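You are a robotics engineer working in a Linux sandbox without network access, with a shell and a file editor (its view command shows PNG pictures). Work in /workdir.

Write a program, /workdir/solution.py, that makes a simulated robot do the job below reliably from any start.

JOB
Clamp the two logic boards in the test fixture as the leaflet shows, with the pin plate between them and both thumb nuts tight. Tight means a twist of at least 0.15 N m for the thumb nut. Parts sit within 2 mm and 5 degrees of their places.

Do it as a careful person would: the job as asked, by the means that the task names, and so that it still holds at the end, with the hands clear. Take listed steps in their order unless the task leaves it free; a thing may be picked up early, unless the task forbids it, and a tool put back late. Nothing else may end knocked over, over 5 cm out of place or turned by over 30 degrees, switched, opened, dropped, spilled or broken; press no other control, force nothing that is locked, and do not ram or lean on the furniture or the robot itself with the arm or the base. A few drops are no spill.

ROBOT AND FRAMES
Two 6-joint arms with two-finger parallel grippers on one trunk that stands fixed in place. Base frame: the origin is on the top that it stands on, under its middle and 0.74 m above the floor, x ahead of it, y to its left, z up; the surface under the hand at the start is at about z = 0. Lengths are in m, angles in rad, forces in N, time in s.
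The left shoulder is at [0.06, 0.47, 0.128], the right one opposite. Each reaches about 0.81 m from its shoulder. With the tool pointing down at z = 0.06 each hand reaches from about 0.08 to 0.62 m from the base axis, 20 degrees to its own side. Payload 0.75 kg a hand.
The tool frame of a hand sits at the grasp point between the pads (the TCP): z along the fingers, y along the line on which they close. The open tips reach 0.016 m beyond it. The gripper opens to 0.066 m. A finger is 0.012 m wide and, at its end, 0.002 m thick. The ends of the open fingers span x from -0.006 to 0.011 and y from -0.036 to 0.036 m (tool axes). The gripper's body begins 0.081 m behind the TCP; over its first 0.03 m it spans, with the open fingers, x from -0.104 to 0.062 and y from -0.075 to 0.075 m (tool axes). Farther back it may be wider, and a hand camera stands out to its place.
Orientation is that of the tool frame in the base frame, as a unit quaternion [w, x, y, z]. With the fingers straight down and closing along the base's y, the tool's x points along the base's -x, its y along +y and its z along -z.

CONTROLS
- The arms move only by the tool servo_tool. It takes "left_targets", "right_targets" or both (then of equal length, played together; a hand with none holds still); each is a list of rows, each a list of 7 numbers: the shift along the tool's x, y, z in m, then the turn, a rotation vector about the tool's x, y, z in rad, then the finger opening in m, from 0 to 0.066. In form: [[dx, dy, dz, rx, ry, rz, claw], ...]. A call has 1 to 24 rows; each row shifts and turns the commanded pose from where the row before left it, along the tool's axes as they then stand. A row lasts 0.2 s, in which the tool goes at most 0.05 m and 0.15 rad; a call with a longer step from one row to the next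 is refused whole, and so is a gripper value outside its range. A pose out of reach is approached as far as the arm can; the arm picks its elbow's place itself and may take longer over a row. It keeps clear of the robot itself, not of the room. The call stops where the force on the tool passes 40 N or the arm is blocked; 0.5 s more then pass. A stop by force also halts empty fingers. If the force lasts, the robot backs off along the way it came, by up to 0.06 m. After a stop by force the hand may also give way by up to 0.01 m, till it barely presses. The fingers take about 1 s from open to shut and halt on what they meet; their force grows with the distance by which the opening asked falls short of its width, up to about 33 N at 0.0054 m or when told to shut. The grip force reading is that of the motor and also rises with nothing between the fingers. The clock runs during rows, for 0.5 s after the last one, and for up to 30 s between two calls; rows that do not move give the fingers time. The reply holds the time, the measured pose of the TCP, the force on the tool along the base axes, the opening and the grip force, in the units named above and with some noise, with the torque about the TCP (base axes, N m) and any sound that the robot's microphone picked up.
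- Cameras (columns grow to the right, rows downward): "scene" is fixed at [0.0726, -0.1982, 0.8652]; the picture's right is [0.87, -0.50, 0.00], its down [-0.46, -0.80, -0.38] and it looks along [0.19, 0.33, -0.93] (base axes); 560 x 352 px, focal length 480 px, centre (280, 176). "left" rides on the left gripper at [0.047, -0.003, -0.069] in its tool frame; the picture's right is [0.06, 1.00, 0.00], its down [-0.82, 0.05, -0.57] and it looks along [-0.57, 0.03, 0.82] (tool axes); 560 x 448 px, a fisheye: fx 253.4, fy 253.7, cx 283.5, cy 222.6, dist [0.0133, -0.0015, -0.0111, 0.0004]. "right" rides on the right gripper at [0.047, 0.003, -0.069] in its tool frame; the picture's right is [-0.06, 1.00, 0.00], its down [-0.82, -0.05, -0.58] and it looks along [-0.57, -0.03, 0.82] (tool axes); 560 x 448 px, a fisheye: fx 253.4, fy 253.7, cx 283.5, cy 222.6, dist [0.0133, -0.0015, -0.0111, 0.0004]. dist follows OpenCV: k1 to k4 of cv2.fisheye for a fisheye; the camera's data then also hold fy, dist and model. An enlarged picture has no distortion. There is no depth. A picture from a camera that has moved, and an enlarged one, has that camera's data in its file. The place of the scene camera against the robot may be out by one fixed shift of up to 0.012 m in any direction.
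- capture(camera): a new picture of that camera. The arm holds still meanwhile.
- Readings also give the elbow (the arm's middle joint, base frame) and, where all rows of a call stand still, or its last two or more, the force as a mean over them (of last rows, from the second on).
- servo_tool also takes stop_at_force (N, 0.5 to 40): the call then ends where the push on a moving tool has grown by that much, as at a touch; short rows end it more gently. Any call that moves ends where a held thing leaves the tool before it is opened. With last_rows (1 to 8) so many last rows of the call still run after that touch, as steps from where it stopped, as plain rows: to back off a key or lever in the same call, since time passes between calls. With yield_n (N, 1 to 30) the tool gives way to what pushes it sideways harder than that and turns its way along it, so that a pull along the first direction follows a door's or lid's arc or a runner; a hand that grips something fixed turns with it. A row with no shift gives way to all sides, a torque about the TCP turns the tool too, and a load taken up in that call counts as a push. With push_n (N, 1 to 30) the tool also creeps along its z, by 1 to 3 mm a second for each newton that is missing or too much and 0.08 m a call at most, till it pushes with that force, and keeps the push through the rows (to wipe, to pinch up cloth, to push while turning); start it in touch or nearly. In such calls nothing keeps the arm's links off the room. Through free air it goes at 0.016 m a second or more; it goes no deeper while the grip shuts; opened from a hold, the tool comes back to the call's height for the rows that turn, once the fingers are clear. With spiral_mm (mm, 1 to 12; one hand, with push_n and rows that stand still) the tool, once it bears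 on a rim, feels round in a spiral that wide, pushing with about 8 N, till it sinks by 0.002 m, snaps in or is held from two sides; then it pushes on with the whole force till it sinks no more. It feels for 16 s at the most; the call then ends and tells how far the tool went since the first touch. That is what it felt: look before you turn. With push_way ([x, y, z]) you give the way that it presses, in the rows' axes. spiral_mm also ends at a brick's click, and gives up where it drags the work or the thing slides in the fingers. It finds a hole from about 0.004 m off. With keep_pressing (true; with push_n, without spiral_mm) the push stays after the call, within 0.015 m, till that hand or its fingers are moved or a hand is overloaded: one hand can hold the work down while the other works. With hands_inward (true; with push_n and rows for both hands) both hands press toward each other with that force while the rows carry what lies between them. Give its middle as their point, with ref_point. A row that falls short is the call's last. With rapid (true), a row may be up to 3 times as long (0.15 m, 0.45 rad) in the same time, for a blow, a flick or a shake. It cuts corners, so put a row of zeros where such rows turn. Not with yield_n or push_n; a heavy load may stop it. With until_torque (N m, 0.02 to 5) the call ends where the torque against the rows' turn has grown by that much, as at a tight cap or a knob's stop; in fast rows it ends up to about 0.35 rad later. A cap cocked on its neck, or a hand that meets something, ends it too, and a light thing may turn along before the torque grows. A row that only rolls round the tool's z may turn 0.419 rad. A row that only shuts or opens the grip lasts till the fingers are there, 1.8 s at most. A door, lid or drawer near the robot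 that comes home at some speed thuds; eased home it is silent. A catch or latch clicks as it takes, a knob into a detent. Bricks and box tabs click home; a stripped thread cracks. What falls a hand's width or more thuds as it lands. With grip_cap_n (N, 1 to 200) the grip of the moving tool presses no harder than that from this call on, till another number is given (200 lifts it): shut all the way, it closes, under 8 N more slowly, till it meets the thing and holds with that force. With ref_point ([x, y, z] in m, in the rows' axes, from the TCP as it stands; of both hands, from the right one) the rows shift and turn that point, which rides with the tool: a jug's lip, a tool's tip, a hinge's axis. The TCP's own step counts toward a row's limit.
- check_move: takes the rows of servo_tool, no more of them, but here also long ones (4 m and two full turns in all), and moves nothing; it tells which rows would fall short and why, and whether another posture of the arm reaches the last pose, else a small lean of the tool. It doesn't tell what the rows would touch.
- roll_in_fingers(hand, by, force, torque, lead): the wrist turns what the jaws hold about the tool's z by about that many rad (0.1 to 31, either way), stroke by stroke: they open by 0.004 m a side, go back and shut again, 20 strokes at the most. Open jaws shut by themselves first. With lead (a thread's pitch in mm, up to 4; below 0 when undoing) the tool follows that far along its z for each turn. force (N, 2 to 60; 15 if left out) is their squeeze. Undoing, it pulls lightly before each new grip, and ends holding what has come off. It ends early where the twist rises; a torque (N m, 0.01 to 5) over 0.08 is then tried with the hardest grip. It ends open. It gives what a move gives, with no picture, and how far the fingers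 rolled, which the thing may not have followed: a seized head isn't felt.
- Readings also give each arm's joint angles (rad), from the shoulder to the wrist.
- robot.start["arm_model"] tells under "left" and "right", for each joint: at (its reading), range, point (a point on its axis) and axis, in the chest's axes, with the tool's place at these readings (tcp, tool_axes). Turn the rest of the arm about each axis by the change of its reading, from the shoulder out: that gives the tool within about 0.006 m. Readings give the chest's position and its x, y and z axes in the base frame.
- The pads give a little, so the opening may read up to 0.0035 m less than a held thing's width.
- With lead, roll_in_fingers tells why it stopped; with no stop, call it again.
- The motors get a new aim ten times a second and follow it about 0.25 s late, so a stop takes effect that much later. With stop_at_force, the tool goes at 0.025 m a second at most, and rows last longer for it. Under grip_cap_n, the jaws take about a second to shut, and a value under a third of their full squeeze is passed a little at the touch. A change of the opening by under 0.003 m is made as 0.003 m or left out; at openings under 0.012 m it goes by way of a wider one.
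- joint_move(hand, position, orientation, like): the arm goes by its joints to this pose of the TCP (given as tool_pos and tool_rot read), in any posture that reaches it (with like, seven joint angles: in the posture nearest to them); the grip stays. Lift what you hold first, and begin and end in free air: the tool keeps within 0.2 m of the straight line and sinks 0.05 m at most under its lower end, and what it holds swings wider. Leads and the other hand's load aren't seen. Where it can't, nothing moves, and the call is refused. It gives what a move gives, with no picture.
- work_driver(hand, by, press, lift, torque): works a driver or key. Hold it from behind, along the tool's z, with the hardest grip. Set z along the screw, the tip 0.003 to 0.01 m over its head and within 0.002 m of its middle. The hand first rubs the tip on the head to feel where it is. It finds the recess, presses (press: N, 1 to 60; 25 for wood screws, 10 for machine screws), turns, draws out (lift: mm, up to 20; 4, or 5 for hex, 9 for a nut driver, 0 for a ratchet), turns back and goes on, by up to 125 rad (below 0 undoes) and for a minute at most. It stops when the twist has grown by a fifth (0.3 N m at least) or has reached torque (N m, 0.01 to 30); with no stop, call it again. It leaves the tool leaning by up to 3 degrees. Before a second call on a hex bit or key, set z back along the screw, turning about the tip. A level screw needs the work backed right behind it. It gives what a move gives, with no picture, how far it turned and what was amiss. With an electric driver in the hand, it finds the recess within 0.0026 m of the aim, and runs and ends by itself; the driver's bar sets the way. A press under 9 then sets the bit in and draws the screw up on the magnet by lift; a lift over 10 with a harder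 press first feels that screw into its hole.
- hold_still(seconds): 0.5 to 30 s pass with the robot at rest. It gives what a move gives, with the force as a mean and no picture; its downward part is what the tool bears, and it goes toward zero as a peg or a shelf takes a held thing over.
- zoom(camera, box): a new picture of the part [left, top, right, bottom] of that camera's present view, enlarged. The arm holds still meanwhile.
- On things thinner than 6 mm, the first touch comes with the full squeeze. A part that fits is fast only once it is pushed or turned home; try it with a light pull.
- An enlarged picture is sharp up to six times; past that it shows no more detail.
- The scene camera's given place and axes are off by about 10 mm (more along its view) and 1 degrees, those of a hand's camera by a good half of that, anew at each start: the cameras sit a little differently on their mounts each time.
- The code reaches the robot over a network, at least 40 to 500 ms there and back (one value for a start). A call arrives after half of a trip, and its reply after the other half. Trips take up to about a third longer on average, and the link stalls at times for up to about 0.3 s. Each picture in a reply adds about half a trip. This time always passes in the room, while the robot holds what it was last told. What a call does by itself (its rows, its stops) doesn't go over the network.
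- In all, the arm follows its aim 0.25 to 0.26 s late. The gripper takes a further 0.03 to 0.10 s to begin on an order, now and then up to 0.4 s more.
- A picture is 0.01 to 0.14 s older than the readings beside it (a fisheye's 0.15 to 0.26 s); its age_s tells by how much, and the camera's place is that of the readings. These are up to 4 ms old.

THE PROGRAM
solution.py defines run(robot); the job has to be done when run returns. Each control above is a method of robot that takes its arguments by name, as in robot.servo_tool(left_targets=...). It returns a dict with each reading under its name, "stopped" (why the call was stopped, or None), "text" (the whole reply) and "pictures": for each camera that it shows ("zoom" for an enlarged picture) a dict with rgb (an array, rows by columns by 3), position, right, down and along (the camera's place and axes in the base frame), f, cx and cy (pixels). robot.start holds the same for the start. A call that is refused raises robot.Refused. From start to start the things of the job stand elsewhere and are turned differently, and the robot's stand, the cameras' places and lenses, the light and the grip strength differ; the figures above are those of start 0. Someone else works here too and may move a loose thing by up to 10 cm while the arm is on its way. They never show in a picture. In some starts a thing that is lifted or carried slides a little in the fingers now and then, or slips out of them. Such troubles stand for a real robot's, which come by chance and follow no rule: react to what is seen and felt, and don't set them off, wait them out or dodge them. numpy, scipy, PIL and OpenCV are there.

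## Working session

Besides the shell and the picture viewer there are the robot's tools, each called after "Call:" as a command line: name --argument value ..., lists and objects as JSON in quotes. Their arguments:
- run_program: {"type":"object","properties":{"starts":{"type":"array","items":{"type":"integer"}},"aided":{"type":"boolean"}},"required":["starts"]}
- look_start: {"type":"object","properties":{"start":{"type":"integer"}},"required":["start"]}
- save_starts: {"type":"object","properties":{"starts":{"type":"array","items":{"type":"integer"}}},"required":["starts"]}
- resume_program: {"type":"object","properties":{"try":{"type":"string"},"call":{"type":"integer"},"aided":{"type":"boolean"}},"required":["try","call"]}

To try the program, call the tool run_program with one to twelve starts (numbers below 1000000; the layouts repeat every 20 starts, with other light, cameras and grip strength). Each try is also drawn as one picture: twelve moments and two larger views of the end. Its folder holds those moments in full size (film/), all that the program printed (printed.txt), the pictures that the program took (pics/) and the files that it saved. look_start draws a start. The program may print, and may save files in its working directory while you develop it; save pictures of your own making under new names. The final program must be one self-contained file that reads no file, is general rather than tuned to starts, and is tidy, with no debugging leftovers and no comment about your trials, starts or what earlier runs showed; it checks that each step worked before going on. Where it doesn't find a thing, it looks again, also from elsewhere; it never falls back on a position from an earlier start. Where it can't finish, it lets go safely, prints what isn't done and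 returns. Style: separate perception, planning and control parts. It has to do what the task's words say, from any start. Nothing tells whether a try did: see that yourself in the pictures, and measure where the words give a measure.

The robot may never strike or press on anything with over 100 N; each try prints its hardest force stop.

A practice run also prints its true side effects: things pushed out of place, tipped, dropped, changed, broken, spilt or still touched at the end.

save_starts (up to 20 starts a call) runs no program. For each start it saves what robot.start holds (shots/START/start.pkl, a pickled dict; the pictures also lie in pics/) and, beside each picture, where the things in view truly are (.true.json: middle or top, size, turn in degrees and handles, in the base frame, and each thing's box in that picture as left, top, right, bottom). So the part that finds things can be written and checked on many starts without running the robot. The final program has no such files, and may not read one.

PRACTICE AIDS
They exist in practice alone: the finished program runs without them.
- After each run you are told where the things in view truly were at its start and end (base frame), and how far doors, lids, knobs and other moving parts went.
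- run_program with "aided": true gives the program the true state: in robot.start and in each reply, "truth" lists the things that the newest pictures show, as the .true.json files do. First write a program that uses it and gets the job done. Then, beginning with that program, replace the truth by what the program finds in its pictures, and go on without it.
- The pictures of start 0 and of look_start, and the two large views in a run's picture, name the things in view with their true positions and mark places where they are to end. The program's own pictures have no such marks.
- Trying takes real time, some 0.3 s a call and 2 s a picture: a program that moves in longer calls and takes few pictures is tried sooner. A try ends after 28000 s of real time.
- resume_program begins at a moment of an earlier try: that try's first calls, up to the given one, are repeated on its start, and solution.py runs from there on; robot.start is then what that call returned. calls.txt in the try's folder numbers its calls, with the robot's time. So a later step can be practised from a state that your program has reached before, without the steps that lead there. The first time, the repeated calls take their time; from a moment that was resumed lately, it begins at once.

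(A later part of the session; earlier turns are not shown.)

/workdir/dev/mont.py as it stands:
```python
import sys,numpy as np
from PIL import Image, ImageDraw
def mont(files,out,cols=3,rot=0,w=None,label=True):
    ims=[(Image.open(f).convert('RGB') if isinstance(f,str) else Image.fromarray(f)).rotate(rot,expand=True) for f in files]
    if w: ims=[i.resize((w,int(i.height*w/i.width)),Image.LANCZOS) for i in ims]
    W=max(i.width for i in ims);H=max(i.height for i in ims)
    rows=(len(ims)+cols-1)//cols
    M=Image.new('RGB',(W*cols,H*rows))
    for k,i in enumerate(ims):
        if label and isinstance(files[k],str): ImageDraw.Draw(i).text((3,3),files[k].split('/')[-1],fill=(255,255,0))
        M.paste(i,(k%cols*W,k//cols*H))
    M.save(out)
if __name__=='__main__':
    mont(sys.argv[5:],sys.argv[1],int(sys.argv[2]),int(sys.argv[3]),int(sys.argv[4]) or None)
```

```bash
cd /workdir && cat src/10_perception.py
```

```text
# ======================================================================================
# Perception: pictures, and fitting the edges of a known shape to them
# ======================================================================================

GREY = np.ones(3) / 3
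TINTS = {'green': (-0.6, 1.0, -0.4), 'blue': (-0.7, -0.3, 1.0), 'beige': (0.7, 0.3, -1.0),
         'red': (1.0, -0.8, -0.2), 'brass': (0.25, 0.7, -0.85)}


def colour_gain(rgb):
    """Gains that make the picture's many grey things grey and their middle brightness 110."""
    pixels = rgb[::3, ::3].reshape(-1, 3).astype(float)
    pixels = pixels[(pixels.min(1) > 45) & (pixels.max(1) < 235)]
    return np.median(pixels.mean(1)[:, None] / pixels, 0) * 110 / np.median(pixels)


def sample(image, pixels):
    pixels = np.clip(pixels, -1e4, 1e4).astype(np.float32)
    return cv2.remap(image, pixels[..., 0], pixels[..., 1], cv2.INTER_CUBIC,
                     borderMode=cv2.BORDER_REPLICATE)


class View:
    """One picture with its lens."""

    def __init__(self, picture, gain):
        self.rgb = (picture['rgb'] * gain).astype(np.float32)
        self.size = np.array(self.rgb.shape[1::-1])
        self.focal = np.array([picture['f'], picture.get('fy', picture['f'])])
        self.centre = np.array([picture['cx'], picture['cy']]) - 0.5
        self.fisheye = picture['dist'] if picture.get('model') == 'fisheye' else None
        axes = np.column_stack([picture['right'], picture['down'], picture['along']])
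        self.given = pose(Rotation.from_matrix(axes).as_matrix(), picture['position'])
        self.hidden = np.zeros(self.rgb.shape[:2], np.uint8)
        self._channels = {}

    def project(self, points):
        if self.fisheye is None:
            return points[..., :2] / np.maximum(points[..., 2:], 1e-4) * self.focal + self.centre
        radius = np.hypot(points[..., 0], points[..., 1]) + 1e-12
        angle = np.arctan2(radius, points[..., 2])
        bent = angle * (1 + sum(k * angle ** (2 * i + 2) for i, k in enumerate(self.fisheye)))
        return points[..., :2] * (bent / radius)[..., None] * self.focal + self.centre

    def box_round(self, points):
        """The square within the picture that comes nearest to holding these points."""
        pixels = np.clip(self.project(points), 0, self.size)
        low, high = pixels.min(0), pixels.max(0)
        half = np.clip((high - low).max() / 2, 40, self.size.min() / 2)
        middle = np.clip((low + high) / 2, half, self.size - half)
        return [int(value) for value in (*(middle - half), *(middle + half))]

    def channel(self, weights):
        key = tuple(weights)
        if key not in self._channels:
            self._channels[key] = cv2.GaussianBlur(self.rgb @ np.float32(weights), (0, 0), 0.8)
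        return self._channels[key]

    def hide(self, points, below=255):
        """Marks the convex hull of these points (camera frame) as hiding all below a height (mm)."""
        hull = cv2.convexHull(np.clip(self.project(points), -3000, 3000).astype(np.int32))
        self.hidden = np.maximum(self.hidden, cv2.fillConvexPoly(np.zeros_like(self.hidden), hull, int(below)))

    def shows(self, pixels, heights=0):
        inside = ((pixels > 3) & (pixels < self.size - 4)).all(-1)
        if self.fisheye is not None:
            inside &= np.linalg.norm((pixels - self.centre) / self.focal, axis=-1) < 1.06
        column, row = np.moveaxis(np.clip(pixels, 0, self.size - 1).astype(int), -1, 0)
        return inside & (self.hidden[row, column] <= np.maximum(heights, 0))

    def unwarp(self, image, plane, xs, ys):
        """The image laid onto the z = 0 plane of a frame (rows along y), and where that is seen."""
        x, y = np.meshgrid(xs, ys)
        pixels = self.project(transform(plane, np.dstack([x, y, 0 * x])))
        return sample(image, pixels), self.shows(pixels)


# An edge is an array of samples, each a point, the edge's direction there and its outward
# direction. Shapes are drawn in mm.

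def line(start, end, outward, count):
    start, end = np.array(start, float), np.array(end, float)
    share = ((np.arange(count) + 0.5) / count)[:, None]
    along = (end - start) / np.linalg.norm(end - start)
    return np.stack([start + share * (end - start), np.tile(along, (count, 1)),
                     np.tile(outward, (count, 1))], 1)


def rectangle(x0, x1, half, z, spacing=2.0):
    nx, ny = (max(3, int(length / spacing)) for length in (x1 - x0, 2 * half))
    return np.vstack([line((x0 + 1, y, z), (x1 - 1, y, z), (0, np.sign(y), 0), nx) for y in (-half, half)]
                     + [line((x, 1 - half, z), (x, half - 1, z), (side, 0, 0), ny)
                        for x, side in ((x0, -1), (x1, 1))])


def circle(x, y, z, radius, count=16):
    angle = np.arange(count) * 2 * np.pi / count
    outward = np.column_stack([np.cos(angle), np.sin(angle), 0 * angle])
    return np.stack([(x, y, z) + radius * outward, outward[:, [1, 0, 2]] * (-1, 1, 0), outward], 1)


def flanks(x, y, z0, z1, radius, eye, count):
    """The two outlines of an upright cylinder."""
    towards = eye[:2] - (x, y)
    middle = np.arctan2(towards[1], towards[0])
    spread = np.arccos(min(radius / np.hypot(*towards), 1))
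    sides = [np.array([np.cos(a), np.sin(a), 0]) for a in (middle - spread, middle + spread)]
    return np.vstack([line((x, y, z0) + radius * s, (x, y, z1) + radius * s, s, count) for s in sides])


def faces(edge, eye):
    """Which samples have their outward side turned to the eye."""
    return ((eye - edge[:, 0]) * edge[:, 2]).sum(1) > 0


def outline(edge, eye, foot):
    """The outline of an upright wall: its foot where it faces the eye, else its top."""
    edge = edge.copy()
    edge[faces(edge, eye), 0, 2] = foot
    return edge


def inner_rim(edge, eye):
    """The part of a hole's rim behind which the hole's wall is not seen."""
    return edge[faces(edge, eye)]


@dataclass
class Matches:
    """Model points, the pixels where they were found and the direction in which that counts."""
    points: np.ndarray
    pixels: np.ndarray
    normals: np.ndarray
    sought: int

    @staticmethod
    def join(groups):
        groups = [Matches(np.zeros((0, 3)), np.zeros((0, 2)), np.zeros((0, 2)), 0)] + list(groups)
        return Matches(*(np.vstack([getattr(g, name) for g in groups])
                         for name in ('points', 'pixels', 'normals')), sum(g.sought for g in groups))

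    def residuals(self, view, frame):
        return ((view.project(transform(frame, self.points)) - self.pixels) * self.normals).sum(1)


def match_edge(view, frame, edge, weights, sign, reach):
    """Looks across each sample for a step in a colour channel (sign 1: it falls outward, 0: any)."""
    points = edge[:, 0] * MM
    pixels = view.project(transform(frame, points))
    seen = view.shows(pixels, edge[:, 0, 2])
    if not seen.any():
        return Matches.join([])
    edge, points, pixels = edge[seen], points[seen], pixels[seen]
    along, outward = (view.project(transform(frame, points + 1e-4 * edge[:, k])) - pixels for k in (1, 2))
    along /= np.linalg.norm(along, axis=1)[:, None] + 1e-12
    normals = along[:, ::-1] * (1, -1)
    normals *= np.where((normals * outward).sum(1) < 0, -1, 1)[:, None]
    offsets = np.arange(-reach - 1, reach + 1.01, 0.5)
    across = pixels[:, None] + offsets[:, None] * normals[:, None]
    profile = sum(sample(view.channel(weights), across + k * along[:, None]) for k in (-1, 0, 1)) / 3
    step = profile[:, :-2] - profile[:, 2:]
    step, offsets = (step * sign if sign else np.abs(step)), offsets[1:-1]
    best = 1 + np.argmax((step * (1 - 0.4 * (offsets / reach) ** 2))[:, 1:-1], 1)
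    before, peak, after = (step[np.arange(len(best)), best + k] for k in (-1, 0, 1))
    shift = 0.25 * (before - after) / np.minimum(before - 2 * peak + after, -1e-6)
    found = (peak > 2.5) & (np.abs(shift) < 0.75)
    pixels = pixels + normals * (offsets[best] + shift)[:, None]
    return Matches(points[found], pixels[found], normals[found], len(points))


def spread(shift, tilt, yaw=5 * DEG):
    """How far a pose may be out along and about its three axes."""
    return np.array([shift, shift, shift, tilt, tilt, yaw])


def solve_pose(view, frame, matches, tolerance, prior, slack):
    """The pose that best explains the matches, held loosely to a prior one."""
    for _ in range(4):
        residuals = matches.residuals(view, frame)
        jacobian = np.column_stack([(matches.residuals(view, frame @ nudge(1e-6 * axis)) - residuals) / 1e-6
                                    for axis in np.eye(6)])
        pull, step = difference(frame, prior), np.zeros(6)
        for _ in range(4):
            weight = 1 / (1 + ((residuals + jacobian @ step) / tolerance) ** 2) ** 2 / tolerance ** 2
            step = np.linalg.solve((jacobian.T * weight) @ jacobian + np.diag(slack ** -2.0),
                                   pull / slack ** 2 - jacobian.T @ (weight * residuals))
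        frame = frame @ nudge(step)
    return frame


@dataclass
class Fit:
    frame: np.ndarray       # the thing in the camera's frame
    support: int            # samples that lie on an edge
    share: float            # their share of those in view

    def beats(self, other):
        return other is None or self.support * self.share > other.support * other.share

    def holds(self, support=60):
        return self.support >= support and self.share > 0.62


def fit_shape(view, shape, guess, reach, slack=(20 * MM, 8 * DEG), rough=0.0, landmarks=None):
    """Pulls a shape onto a picture, from a guess that may be `reach` out.

    shape(eye) lists (edge, channel weights, sign). `rough` is how uneven the true edges are.
    """
    frame, slack = guess, spread(*slack)
    scale = view.focal[0] / max(guess[2, 3], 0.04)
    finest = max(2.5, 3 * rough * scale)
    reaches = [max(reach * scale, finest)]
    while reaches[-1] > finest:
        reaches.append(max(finest, 0.6 * reaches[-1]))
    for pixels in reaches + [finest]:
        eye = inverse(frame)[:3, 3] / MM
        groups = [match_edge(view, frame, *group, np.ceil(pixels)) for group in shape(eye)]
        matches = Matches.join(groups + ([landmarks] if landmarks else []))
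        frame = solve_pose(view, frame, matches, 0.3 * pixels, guess, slack)
    support = int((np.abs(matches.residuals(view, frame)) < 0.4 * finest).sum())
    return Fit(frame, support, support / max(matches.sought, 1))


# --------------------------------------------------------------------------------------
# The fingers, which tell where a hand's camera really sits
# --------------------------------------------------------------------------------------

TIP_REACH = 15.1 * MM       # from the TCP to the fingers' ends
TIP_MIDDLE = 3.9 * MM       # the middle of their ends along the tool's x


def finger_corners(opening, side):
    """Front and back corner of a finger's end, and points up its outer and its back edge (mm)."""
    corners = np.array([(8.85, 0, 15.0), (-0.97, 0, 15.1), (8.85, 2.2, 15.0),
                        (12.8, 10.06, -4), (-13.7, 3.55, -20)])
    return (corners + (0, opening / MM / 2, 0)) * (1, side, 1)


def finger_edges(opening):
    edges = []
    for side in (-1, 1):
        front, back, outer, up_outer, up_back = finger_corners(opening, side)
        for start, end, outward in ((front, back, (0, -side, 0)), (outer, up_outer, (1, 0, 1)),
                                    (back, up_back, (0, -side, 0))):
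            edges.append(line(start + 0.1 * (end - start), end + 0.1 * (start - end), outward, 18))
    return np.vstack(edges)


def find_tool(view, guess, opening):
    """The tool's frame as its own camera sees it, from the outline of the fingers."""
    edges = finger_edges(opening)
    view.hidden[:] = 0
    brightness = np.log(np.maximum(view.channel(GREY), 0) + 15)
    grid = np.arange(-14, 14.1)
    shifts = np.stack(np.meshgrid(grid, grid, 1.5 * grid), -1).reshape(-1, 1, 3)
    outside, inside = (sample(brightness, view.project(transform(
        guess, (edges[::3, 0] + k * edges[::3, 2] + shifts) * MM))) for k in (0.7, -0.7))
    best = shifts[np.argmax(np.clip(outside - inside, -0.2, 0.4).sum(1)), 0]
    return fit_shape(view, lambda eye: [(edges, GREY, -1)], guess @ pose(place=best * MM),
                     1.5 * MM, slack=(5 * MM, 0.25 * DEG, 0.25 * DEG))


def hide_fingers(view, tool, opening):
    for side in (-1, 1):
        front, back, outer, up_outer, up_back = finger_corners(opening - 2 * MM, side)
        corners = [front + (1, 0, 1), back, outer + (1, 0, 1), up_back, 2 * up_back - back,
                   outer + 2.6 * (up_outer - outer) + (1, 0, 0), up_back + (0, side * 60, -20)]
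        view.hide(transform(tool, np.array(corners) * MM))


# --------------------------------------------------------------------------------------
# The loose parts
# --------------------------------------------------------------------------------------

PINS = ((-27, -8), (27, 3))
STUD_X = 52


def board_shape(tint, shields):
    colour = np.array(TINTS[tint])

    def shape(eye):
        holes = np.vstack([inner_rim(circle(x, y, 2.2, 1.85, 20), eye) for x, y in PINS])
        return [(outline(rectangle(-34, 34, 15, 2.4), eye, 0.4), colour + 0.25 * GREY, 1),
                (np.vstack([rectangle(*span, 11, 3.55) for span in shields]), 0.6 * GREY - colour, 1),
                (holes, colour + 0.25 * GREY, -1)]
    return shape


def plate_shape(eye):
    colour = np.array(TINTS['beige']) + 0.3 * GREY
    return [(outline(rectangle(-38, 38, 19, 5.9), eye, 0.2), colour, 1),
            (rectangle(-37, -34, 9, 6.1, 1.0), GREY, -1),
            (np.vstack([circle(x, y, 5.9, 1.83) for x, y in PINS]), colour, -1)]


def bar_shape(eye):
    colour = np.array(TINTS['red'])
    cuts = [circle(x, 0, 7.9, 3.6, 24) for x in (-STUD_X, STUD_X)]
    cuts += [line((x + side * 2.7, -8, 7.9), (x + side * 2.7, 8, 7.9), (side, 0, 0), 10)
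             for x in (-27, 27) for side in (-1, 1)]
    return [(outline(rectangle(-64, 64, 16, 7.9), eye, 0.2), colour, 1),
            (inner_rim(np.vstack(cuts), eye), colour, -1)]


def nut_shape(eye):
    top, low = circle(0, 0, 15.05, 12.65, 96), circle(0, 0, 4.8, 12.65, 96)
    rim = np.vstack([top[~faces(top, eye)], low[faces(low, eye)]])
    if np.hypot(*eye[:2]) > 0.25 * eye[2]:
        rim = np.vstack([rim, flanks(0, 0, 6, 14, 12.93, eye, 12)])
    return [(rim, TINTS['brass'], 1), (circle(0, 0, 16, 3.32, 48), (0.5, 0.5, 0), -1)]


@dataclass(frozen=True)
class Part:
    name: str
    tint: str
    shape: object
    size: tuple             # length, width and height
    turns: int              # in how many ways round it looks the same; 0 for a round thing
    seat: float             # height of its underside in the fixture
    guide_top: float        # height of the tips of the pins or studs that take it
    ledge: float            # height of what lies under the fingers there
    grip_height: float      # height of the fingers' ends over its underside
    rough: float = 0.0


DECK, PLATE_TOP, PIN_TOP, BAR_TOP, STUD_TOP = np.array([20.35, 37.8, 46.8, 49.6, 57.6]) * MM
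GREEN = Part('green logic board', 'green', board_shape('green', ((-20, -2), (2, 20))),
             (68 * MM, 30 * MM, 3.6 * MM), 1, 28.0 * MM, PIN_TOP, DECK, -4.0 * MM)
PLATE = Part('pin plate', 'beige', plate_shape,
             (76 * MM, 38 * MM, 6 * MM), 1, 31.8 * MM, PIN_TOP, DECK, -3.5 * MM)
BLUE = Part('blue logic board', 'blue', board_shape('blue', ((-20, 8), (11, 20))),
            (68 * MM, 30 * MM, 3.6 * MM), 1, 37.8 * MM, PIN_TOP, PLATE_TOP, -2.5 * MM)
BAR = Part('pressure bar', 'red', bar_shape,
           (128 * MM, 32 * MM, 8 * MM), 2, 41.6 * MM, STUD_TOP, PLATE_TOP, -1.5 * MM)
NUT = Part('thumb nut', 'brass', nut_shape,
           (26 * MM, 26 * MM, 16 * MM), 0, BAR_TOP, STUD_TOP, BAR_TOP, 3.5 * MM, rough=0.3 * MM)
BLOCK = Part("fixture's block", 'beige', None, (62 * MM, 24 * MM, 28 * MM), 2, 0, 0, 0, 0)


def hull(part, margin=0.0):
    """The corners of a prism round a part."""
    length, width, height = part.size
    corners = list(product((-1, 1), repeat=2)) if part.turns else circle(0, 0, 0, 1.02)[:, 0, :2]
    return np.array([(x * (length / 2 + margin), y * (width / 2 + margin), z)
                     for x, y in corners for z in (0, height)])


def facing(part, frame, like):
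    """Of the poses in which a part looks the same, the one that is turned most like another."""
    turn = wrap(yaw_of(like) - yaw_of(frame))
    return frame @ flat(yaw=turn - wrap(turn, 2 * np.pi / part.turns) if part.turns else turn)


def colour_mask(rgb, tint):
    red, green, blue = np.moveaxis(np.maximum(rgb, 1), -1, 0)
    if tint == 'green':
        return (green > 1.2 * red) & (green > 1.1 * blue) & (green - red > 12)
    if tint == 'blue':
        return (blue > 1.22 * red) & (blue > 1.12 * green) & (blue - red > 18)
    if tint == 'red':
        return (red > 1.5 * green) & (green < 1.35 * blue) & (red - green > 25)
    yellow = (red < 1.55 * green) & (red > 0.93 * green)
    if tint == 'brass':
        return yellow & (green > 1.65 * blue) & (green - blue > 18)
    return yellow & (green > 1.1 * blue) & (green < 1.8 * blue) & (green > 85) & (red - blue > 25)


def spot(view, ground, part, extent):
    """Level poses, in the frame `ground`, of the patches that have the part's colour and size."""
    length, width, height = part.size
    cell = 1.0 * MM
    xs, ys = (np.arange(low, high, cell) for low, high in extent)
    rgb, seen = view.unwarp(view.rgb, ground @ flat(z=0.8 * height), xs, ys)
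    mask = (colour_mask(rgb, part.tint) & seen).astype(np.uint8)
    if part.tint in ('green', 'blue', 'brass'):
        glare = (rgb.min(2) > 1.55 * np.median(rgb[seen])) & seen if seen.any() else seen
        mask |= glare & (cv2.dilate(mask, np.ones((13, 13))) > 0)
    mask = cv2.morphologyEx(mask, cv2.MORPH_CLOSE, np.ones((7, 7) if part.tint in ('green', 'blue') else (3, 3)))
    found = []
    for contour in cv2.findContours(mask, cv2.RETR_EXTERNAL, cv2.CHAIN_APPROX_SIMPLE)[0]:
        (column, row), sides, angle = cv2.minAreaRect(contour)
        long, short = (max(sides) + 1) * cell, (min(sides) + 1) * cell
        misfit = max(abs(np.log(long / length)), abs(np.log(short / width)))
        if misfit < 0.45:
            yaw = wrap((angle + 90 * (sides[0] < sides[1])) * DEG, np.pi)
            found.append((misfit, flat(xs[0] + column * cell, ys[0] + row * cell, 0, yaw)))
    return [frame for _, frame in sorted(found, key=lambda entry: entry[0])]


def fit_part(view, part, guesses):
    """The best fit from these guesses, each tried as it is, then more loosely, then tilted."""
    trials = [(2.5, 0, 0), (6, 0, 0), (6, 20, 0), (6, -20, 0), (6, 0, 20), (6, 0, -20)]
    best = None
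    for reach, *tilt in trials:
        for guess in guesses:
            frame = tilted(guess, tilt, part.size[2])
            fit = fit_shape(view, part.shape, frame, reach * MM, rough=part.rough)
            best = fit if fit.beats(best) else best
        if best.holds() and best.share > 0.8:
            break
    return best


def find_part(view, part, guess):
    """A part near a level guess. It may lie higher, tilted or end for end."""
    patches = spot(view, guess, part, ((-0.09, 0.09), (-0.09, 0.09)))
    if not patches:
        return None
    patch = guess @ min(patches, key=lambda frame: np.hypot(*frame[:2, 3]))
    eye_height = inverse(patch)[2, 3]
    guesses = [pose(patch[:3, :3], patch[:3, 3] * (1 - rise / eye_height)) for rise in (0, 35 * MM)]
    fit = fit_part(view, part, guesses)
    if part.turns == 1:
        turned = fit_part(view, part, [fit.frame @ flat(yaw=np.pi)])
        fit = turned if turned.beats(fit) else fit
    return fit if fit.holds() else None


# --------------------------------------------------------------------------------------
# The fixture
# --------------------------------------------------------------------------------------

def block_shape(eye):
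    return [(outline(rectangle(-31.05, 31.05, 12.1, 27.85), eye, 20.2), TINTS['beige'], 1)]


def fixture_shape(covered):
    """The fixture's edges that stay in sight with these parts on it."""
    def shape(eye):
        screws = [(x, y) for x in (-58, 58) for y in (-32, 32)]
        groups = [(np.vstack([circle(x, y, 20.4, 2.24, 12) for x, y in screws]), GREY, 1),
                  (np.vstack([circle(x, y, 20.7, 0.8, 6) for x, y in screws]), GREY, -1)]
        if not covered:
            groups += block_shape(eye)
        if BAR not in covered:
            groups.append((np.vstack([circle(x, 0, 41.6, 7.03, 32) for x in (-STUD_X, STUD_X)]), GREY, 0))
        return groups + [(np.vstack([circle(x, 0, 57.6, 2.02, 16) for x in (-STUD_X, STUD_X)]), GREY, 0)]
    return shape


class Lettering:
    """The lettering on the fixture's deck, learnt from one picture and found again in others."""
    CELL = 0.2 * MM
    XS, YS = np.arange(-50, 50, 0.2) * MM, np.arange(-42, 42, 0.2) * MM
    HALF = (25, 18)

    def __init__(self, view, frame):
        image, seen = self._deck(view, frame)
        self.patches = []
        for y, span in ((-29, 30), (27, 15)):
            for x in range(-span, span + 1, 5):
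                column, row = np.searchsorted(self.XS, x * MM), np.searchsorted(self.YS, y * MM)
                window = self._window(column, row, 0)
                if seen[window].all() and image[window].std() > 6:
                    self.patches.append((column, row, image[window]))

    @classmethod
    def _deck(cls, view, frame):
        return view.unwarp(view.channel(GREY), frame @ flat(z=DECK), cls.XS, cls.YS)

    @classmethod
    def _window(cls, column, row, margin):
        wide, high = cls.HALF[0] + margin, cls.HALF[1] + margin
        return slice(row - high, row + high + 1), slice(column - wide, column + wide + 1)

    @classmethod
    def reads_forward(cls, view, frame):
        """Whether the longer line lies at -y, as it does when the frame is the right way round."""
        image, _ = cls._deck(view, frame)
        ends = (np.abs(cls.XS) > 22 * MM) & (np.abs(cls.XS) < 33 * MM)
        near, far = (np.median(image[np.abs(cls.YS - y) < 2 * MM][:, ends].std(1)) for y in (-29 * MM, 29 * MM))
        return near > far

    def match(self, view, frame, reach):
        image, seen = self._deck(view, frame)
        margin = int(reach / self.CELL)
        points, targets, sought = [], [], 0
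        for column, row, patch in self.patches:
            if not seen[self._window(column, row, 0)].all():
                continue
            sought += 1
            score = cv2.matchTemplate(image[self._window(column, row, margin)], patch, cv2.TM_CCOEFF_NORMED)
            j, i = np.unravel_index(np.argmax(score), score.shape)
            if score[j, i] < 0.7 or min(i, j) == 0 or max(i, j) == 2 * margin:
                continue
            shift = [k - margin + 0.5 * (a - c) / min(a - 2 * b + c, -1e-9)
                     for k, (a, b, c) in ((i, score[j, i - 1:i + 2]), (j, score[j - 1:j + 2, i]))]
            points.append((self.XS[column], self.YS[row], DECK))
            targets.append(np.add(points[-1], np.r_[shift, 0] * self.CELL))
        points, targets = np.reshape(points, (-1, 3)), np.reshape(targets, (-1, 3))
        pixels = view.project(transform(frame, targets))
        copies = 4
        return Matches(np.repeat(points, copies, 0), np.repeat(pixels, copies, 0),
                       np.tile(np.eye(2), (len(points) * copies // 2, 1)), sought * copies)


def acquire_fixture(view, guess):
    """The bare fixture, from a rough pose that may be tilted and the wrong way round."""
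    best = None
    for tilt in sorted(product((0, -3.5, 3.5, -7, 7), repeat=2), key=np.linalg.norm)[:21]:
        frame = fit_shape(view, block_shape, tilted(guess, tilt, DECK), 5 * MM, (30 * MM, 0.4 * DEG)).frame
        fit = fit_shape(view, fixture_shape(()), frame, 2 * MM)
        if best is None or fit.share > best.share:
            best = fit
        if best.share > 0.85:
            break
    turn = 0 if Lettering.reads_forward(view, best.frame) else np.pi
    return fit_shape(view, fixture_shape(()), best.frame @ flat(yaw=turn), 1 * MM)


def track_fixture(view, lettering, guess, covered, tilt):
    """The fixture, from a pose that is right to some millimetres and to about this tilt."""
    frame, slack = guess, spread(6 * MM, tilt)
    for reach, tolerances in ((9 * MM, (20, 6, 2)), (3 * MM, (3, 1))):
        letters = lettering.match(view, frame, reach)
        for tolerance in tolerances:
            frame = solve_pose(view, frame, letters, tolerance, guess, slack)
    return fit_shape(view, fixture_shape(covered), frame, 1.2 * MM, (6 * MM, tilt), landmarks=letters)
```

```bash
cd /workdir && cat dev/debug.py dev/tr.sh dev/build.sh dev/show.py dev/lib.py; ls runs | tail -5; ls runs/016_start0
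```

```text
# ---- development logger (not part of the final program) ----
import pickle as _pickle, traceback as _tb, inspect as _inspect
_LOG=[];_PICS=[];_N=[0];_OUT=open('trace.txt','w')
np.set_printoptions(suppress=True,precision=1,linewidth=200)
def _say(*a): print(*a,file=_OUT,flush=True)
def _d6(a,b): return difference(a,b)/np.repeat([MM,DEG],3)
def _where(): return '/'.join(f.function for f in _inspect.stack(0)[2:7][::-1] if not f.function.startswith(('_','<','w_','persist','move','mount')))
_REPLAY=None
_CALLS=[];_MOVES=[]
def _pack(r): return {**{k:v for k,v in r.items() if k not in('pictures','truth')},'pictures':{c:{**{k:v for k,v in p.items() if k!='rgb'},'png':cv2.imencode('.png',np.asarray(p['rgb'],np.uint8))[1]} for c,p in r.get('pictures',{}).items()}}
def _unpack(r): return {**r,'pictures':{c:{**p,'rgb':cv2.imdecode(p['png'],1)} for c,p in r['pictures'].items()}}
class _Proxy:
    def __init__(s,r):
        s.r=r;s.Refused=r.Refused;s.old=[]
        if _REPLAY:
            calls=_pickle.load(open(f'/workdir/runs/{_REPLAY[0]}/log.pkl','rb'))[2];s.start=_unpack(calls[0][2]);s.old=calls[1:_REPLAY[1]+1]
        else: s.start=r.start
        _CALLS.append(('start',{},_pack(s.start)))
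    def __getattr__(s,n):
        def w_(**k):
            if s.old:
                e=s.old.pop(0);assert e[0]==n,(e[0],n,_N[0]);out=_unpack(e[2])
                if not s.old: _say('=========== live')
            else:
                try: out=getattr(s.r,n)(**k)
                except s.Refused as e: _say('REFUSED',n,e);raise
            _N[0]+=1;_CALLS.append((n,k,_pack(out)))
            extra=[l for l in out['text'].split('\n') if not l.startswith(('chest','left_','right_','clock','left joints','right joints'))]
            if n not in('servo_tool','zoom','capture','joint_move'):
                h=k.get('hand','left');_say(f'[{_N[0]}]',n,k,'->',extra,[out.get(h+x) for x in('_tool_pos','_ft_force','_moment','_grip_width','_joint angles')],out.get('clock'))
            elif n in('servo_tool','joint_move') and extra: _say(f'[{_N[0]}]  TEXT',extra)
            return out
        return w_
_vi=View.__init__
def _view_init(s,picture,gain):
    _vi(s,picture,gain);s.k=len(_PICS);s.call=_N[0]
    ps=_CALLS[-1][2]['pictures'];_PICS.append((next((p for p in ps.values() if np.array_equal(p['position'],picture['position'])),None),gain))
View.__init__=_view_init
def _wrap(name):
    f=globals()[name]
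    def w_(view,*a,**k):
        hid=cv2.imencode('.png',view.hidden)[1];out=f(view,*a,**k)
        args=[x.name if isinstance(x,Part) else [p.name for p in x] if isinstance(x,(list,tuple)) and len(x) and isinstance(x[0],Part) else list(x) if isinstance(x,list) else x.patches if isinstance(x,Lettering) else x for x in a]
        guess=a[1][0] if name=='fit_part' else next(x for x in a if isinstance(x,np.ndarray))
        _LOG.append((name,view.k,hid,args,k,(out.frame,out.support,out.share),_where()))
        _say(f'  #{len(_LOG)-1} pic{view.k}@{view.call} {_where()}:{name} {args[0] if name=="fit_part" else ""} {_d6(guess,out.frame)} n={out.support} share={out.share:.2f}')
        return out
    globals()[name]=w_
for _n in ('fit_part','track_fixture','acquire_fixture','find_tool'): _wrap(_n)
_go=Arm.go
def _go2(s,target,*a,**k):
    r0=s.reading;q0=s.joints
    try:
        _go(s,target,*a,**k);_MOVES.append((s.side,_where(),q0,s.chain.solve(target),s.chain.follow(s.command,s.joints),s.joints,np.hypot(*(s.reading[:2,3]-s.chain.shoulder[:2])),s.reading,target,k.get('free',True),s.force))
    finally: _say(f'[{_N[0]}] {s.side[0]} {_where()} step {gap(r0,target)[:3]*1e3} miss {gap(target,s.reading)[:3]*1e3} F {s.force} p {s.pressing:.1f} w {s.width*1e3:.1f}')
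Arm.go=_go2
_so=Arm.set_opening
def _so2(s,*a,**k):
    _so(s,*a,**k);_say(f'[{_N[0]}] {s.side[0]} opening {a} -> {s.width*1e3:.1f} g {_CALLS[-1][2][s.side+"_grasp_force"]} F {s.force}')
Arm.set_opening=_so2
_sight=Bench.sight
def _sight2(s,hand,part,*a,**k):
    f=_sight(s,hand,part,*a,**k);rel=inverse(hand.fixture)@f
    _say(f'  == {part.name} in fixture {rel[:3,3]*1e3} tilt {rel[:2,2]/DEG} yaw {yaw_of(rel)/DEG:.1f} | fixture {hand.fixture[:3,3]*1e3} {yaw_of(hand.fixture)/DEG:.1f} lean {rotation_vector(hand.lean)/DEG} | in hand {(inverse(hand.tool)@f)[:3,3]*1e3}')
    return f
Bench.sight=_sight2
_roll=Arm.roll
def _roll2(s,angle,*a,**k):
    out=_roll(s,angle,*a,**k)
    _say(f'[{_N[0]}] {s.side[0]} {_where()} roll {angle:.2f} -> q6 {s.wrist:.2f} twist {s.twist:.3f} pos {s.reading[:3,3]*1e3} F {s.force} w {s.width*1e3:.1f} {"" if out else "STOP"}');return out
Arm.roll=_roll2
_follow=Bench.follow
def _follow2(s,hand,part,*a,**k):
    f=_follow(s,hand,part,*a,**k);rel=inverse(hand.fixture)@f
    _say(f'  -- {part.name} in fixture {rel[:3,3]*1e3} tilt {rel[:2,2]/DEG} | in hand {(inverse(hand.tool)@f)[:3,3]*1e3}')
    return f
Bench.follow=_follow2
_print=print
def print(*a,**k):
    if 'file' not in k: _say('PRINT',*a)
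    _print(*a,**k)
_run=run
def run(robot):
    try: _run(_Proxy(robot))
    except BaseException: _say(_tb.format_exc());raise
    finally: _pickle.dump((_PICS,_LOG,_CALLS,_MOVES),open('log.pkl','wb'))
#!/bin/bash
sed -e 's/fit_part//; s/track_fixture/TF/; s/thread_on/T/; s/ logic board//; s/pressure //; s/thumb //;s/  */ /g; s/\[ /[/g' /workdir/runs/$1/trace.txt
#!/bin/bash
# usage: build.sh [extra files appended]
cd /workdir
python3 - "$@" <<'PY'
import sys,glob
parts=[open(f).read().strip('\n') for f in sorted(glob.glob('src/[0-9]*.py'))+sys.argv[1:]]
open('solution.py','w').write('\n\n\n'.join(parts)+'\n')
PY
python3 -m py_compile solution.py && rm -rf __pycache__
exec(open('/workdir/dev/lib.py').read())
r=Run(sys.argv[1]);cols=int(sys.argv[2]);scale=float(sys.argv[3])
def one(a):
    if a[0]=='p':
        im=cv2.resize(np.clip(r.pic(int(a[1:])).rgb,0,255).astype(np.uint8),None,fx=scale,fy=scale,interpolation=cv2.INTER_CUBIC);cv2.putText(im,a,(3,14),0,.5,(255,255,0));return im
    return r.img(int(a),scale)
mont([one(a) for a in sys.argv[4:]],'/workdir/pics/a.png',cols)
import sys,pickle,json,glob,os
sys.path.insert(0,'/workdir/dev')
for f in sorted(glob.glob('/workdir/src/[0-9]*.py')): exec(compile(open(f).read(),f,'exec'))
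from mont import mont
np.set_printoptions(suppress=True,linewidth=170,precision=2)
def toolpose(r,h):
    q=r[h+'_tool_rot'];return pose(Rotation.from_quat([q[1],q[2],q[3],q[0]]).as_matrix(),r[h+'_tool_pos'])
def overlay(v,items,scale=1.5,hid=True):
    img=np.clip(v.rgb,0,255)
    if hid: img=np.where(v.hidden[...,None]>0,img*.8+[30,0,0],img)
    img=cv2.resize(np.clip(img,0,255).astype(np.uint8),None,fx=scale,fy=scale,interpolation=cv2.INTER_CUBIC)
    for shape,T in items:
        for e in shape(inverse(T)[:3,3]/MM):
            for p in v.project(transform(T,e[0][:,0]*MM)):
                if np.all(np.abs(p)<1e4): cv2.circle(img,tuple(int(round(((c+.5)*scale-.5)*16)) for c in p),12,(255,0,255),-1,cv2.LINE_AA,4)
    return img
def d6(a,b): return difference(a,b)/np.repeat([MM,DEG],3)
PARTS={p.name:p for p in (GREEN,PLATE,BLUE,BAR,NUT)}
class Run:
    def __init__(s,name):
        s.pics,s.log,s.calls,s.moves=pickle.load(open(f'/workdir/runs/{name}/log.pkl','rb'))
    def pic(s,k):
        p,g=s.pics[k];return View({**p,'rgb':cv2.imdecode(p['png'],1)},g)
    def view(s,i):
        e=s.log[i];v=s.pic(e[1]);v.hidden=cv2.imdecode(e[2],0) if e[2][1]==80 else 255*np.unpackbits(e[2])[:v.hidden.size].reshape(v.hidden.shape).copy();return v
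    def shape(s,i):
        e=s.log[i]
        if e[0]=='fit_part': return PARTS[e[3][0]].shape
        if e[0]=='find_tool': return lambda eye:[(finger_edges(e[3][1]),GREY,1)]
        if e[0]=='track_fixture': return fixture_shape([PARTS[n] for n in e[3][2]])
        return fixture_shape(())
    def img(s,i,scale=1,hid=True):
        e=s.log[i];im=overlay(s.view(i),[(s.shape(j),f[5][0]) for j,f in enumerate(s.log) if f[1]==e[1] and j<=i],scale,hid)
        cv2.putText(im,f'#{i} {e[5][2]:.2f} {e[6][-30:]}',(3,14),0,.5,(255,255,0));return im
013_start1
014_start1
015_start1
016_start0
016_start2
calls.txt
film
film.png
log.pkl
pics
printed.txt
solution.py
trace.txt
```

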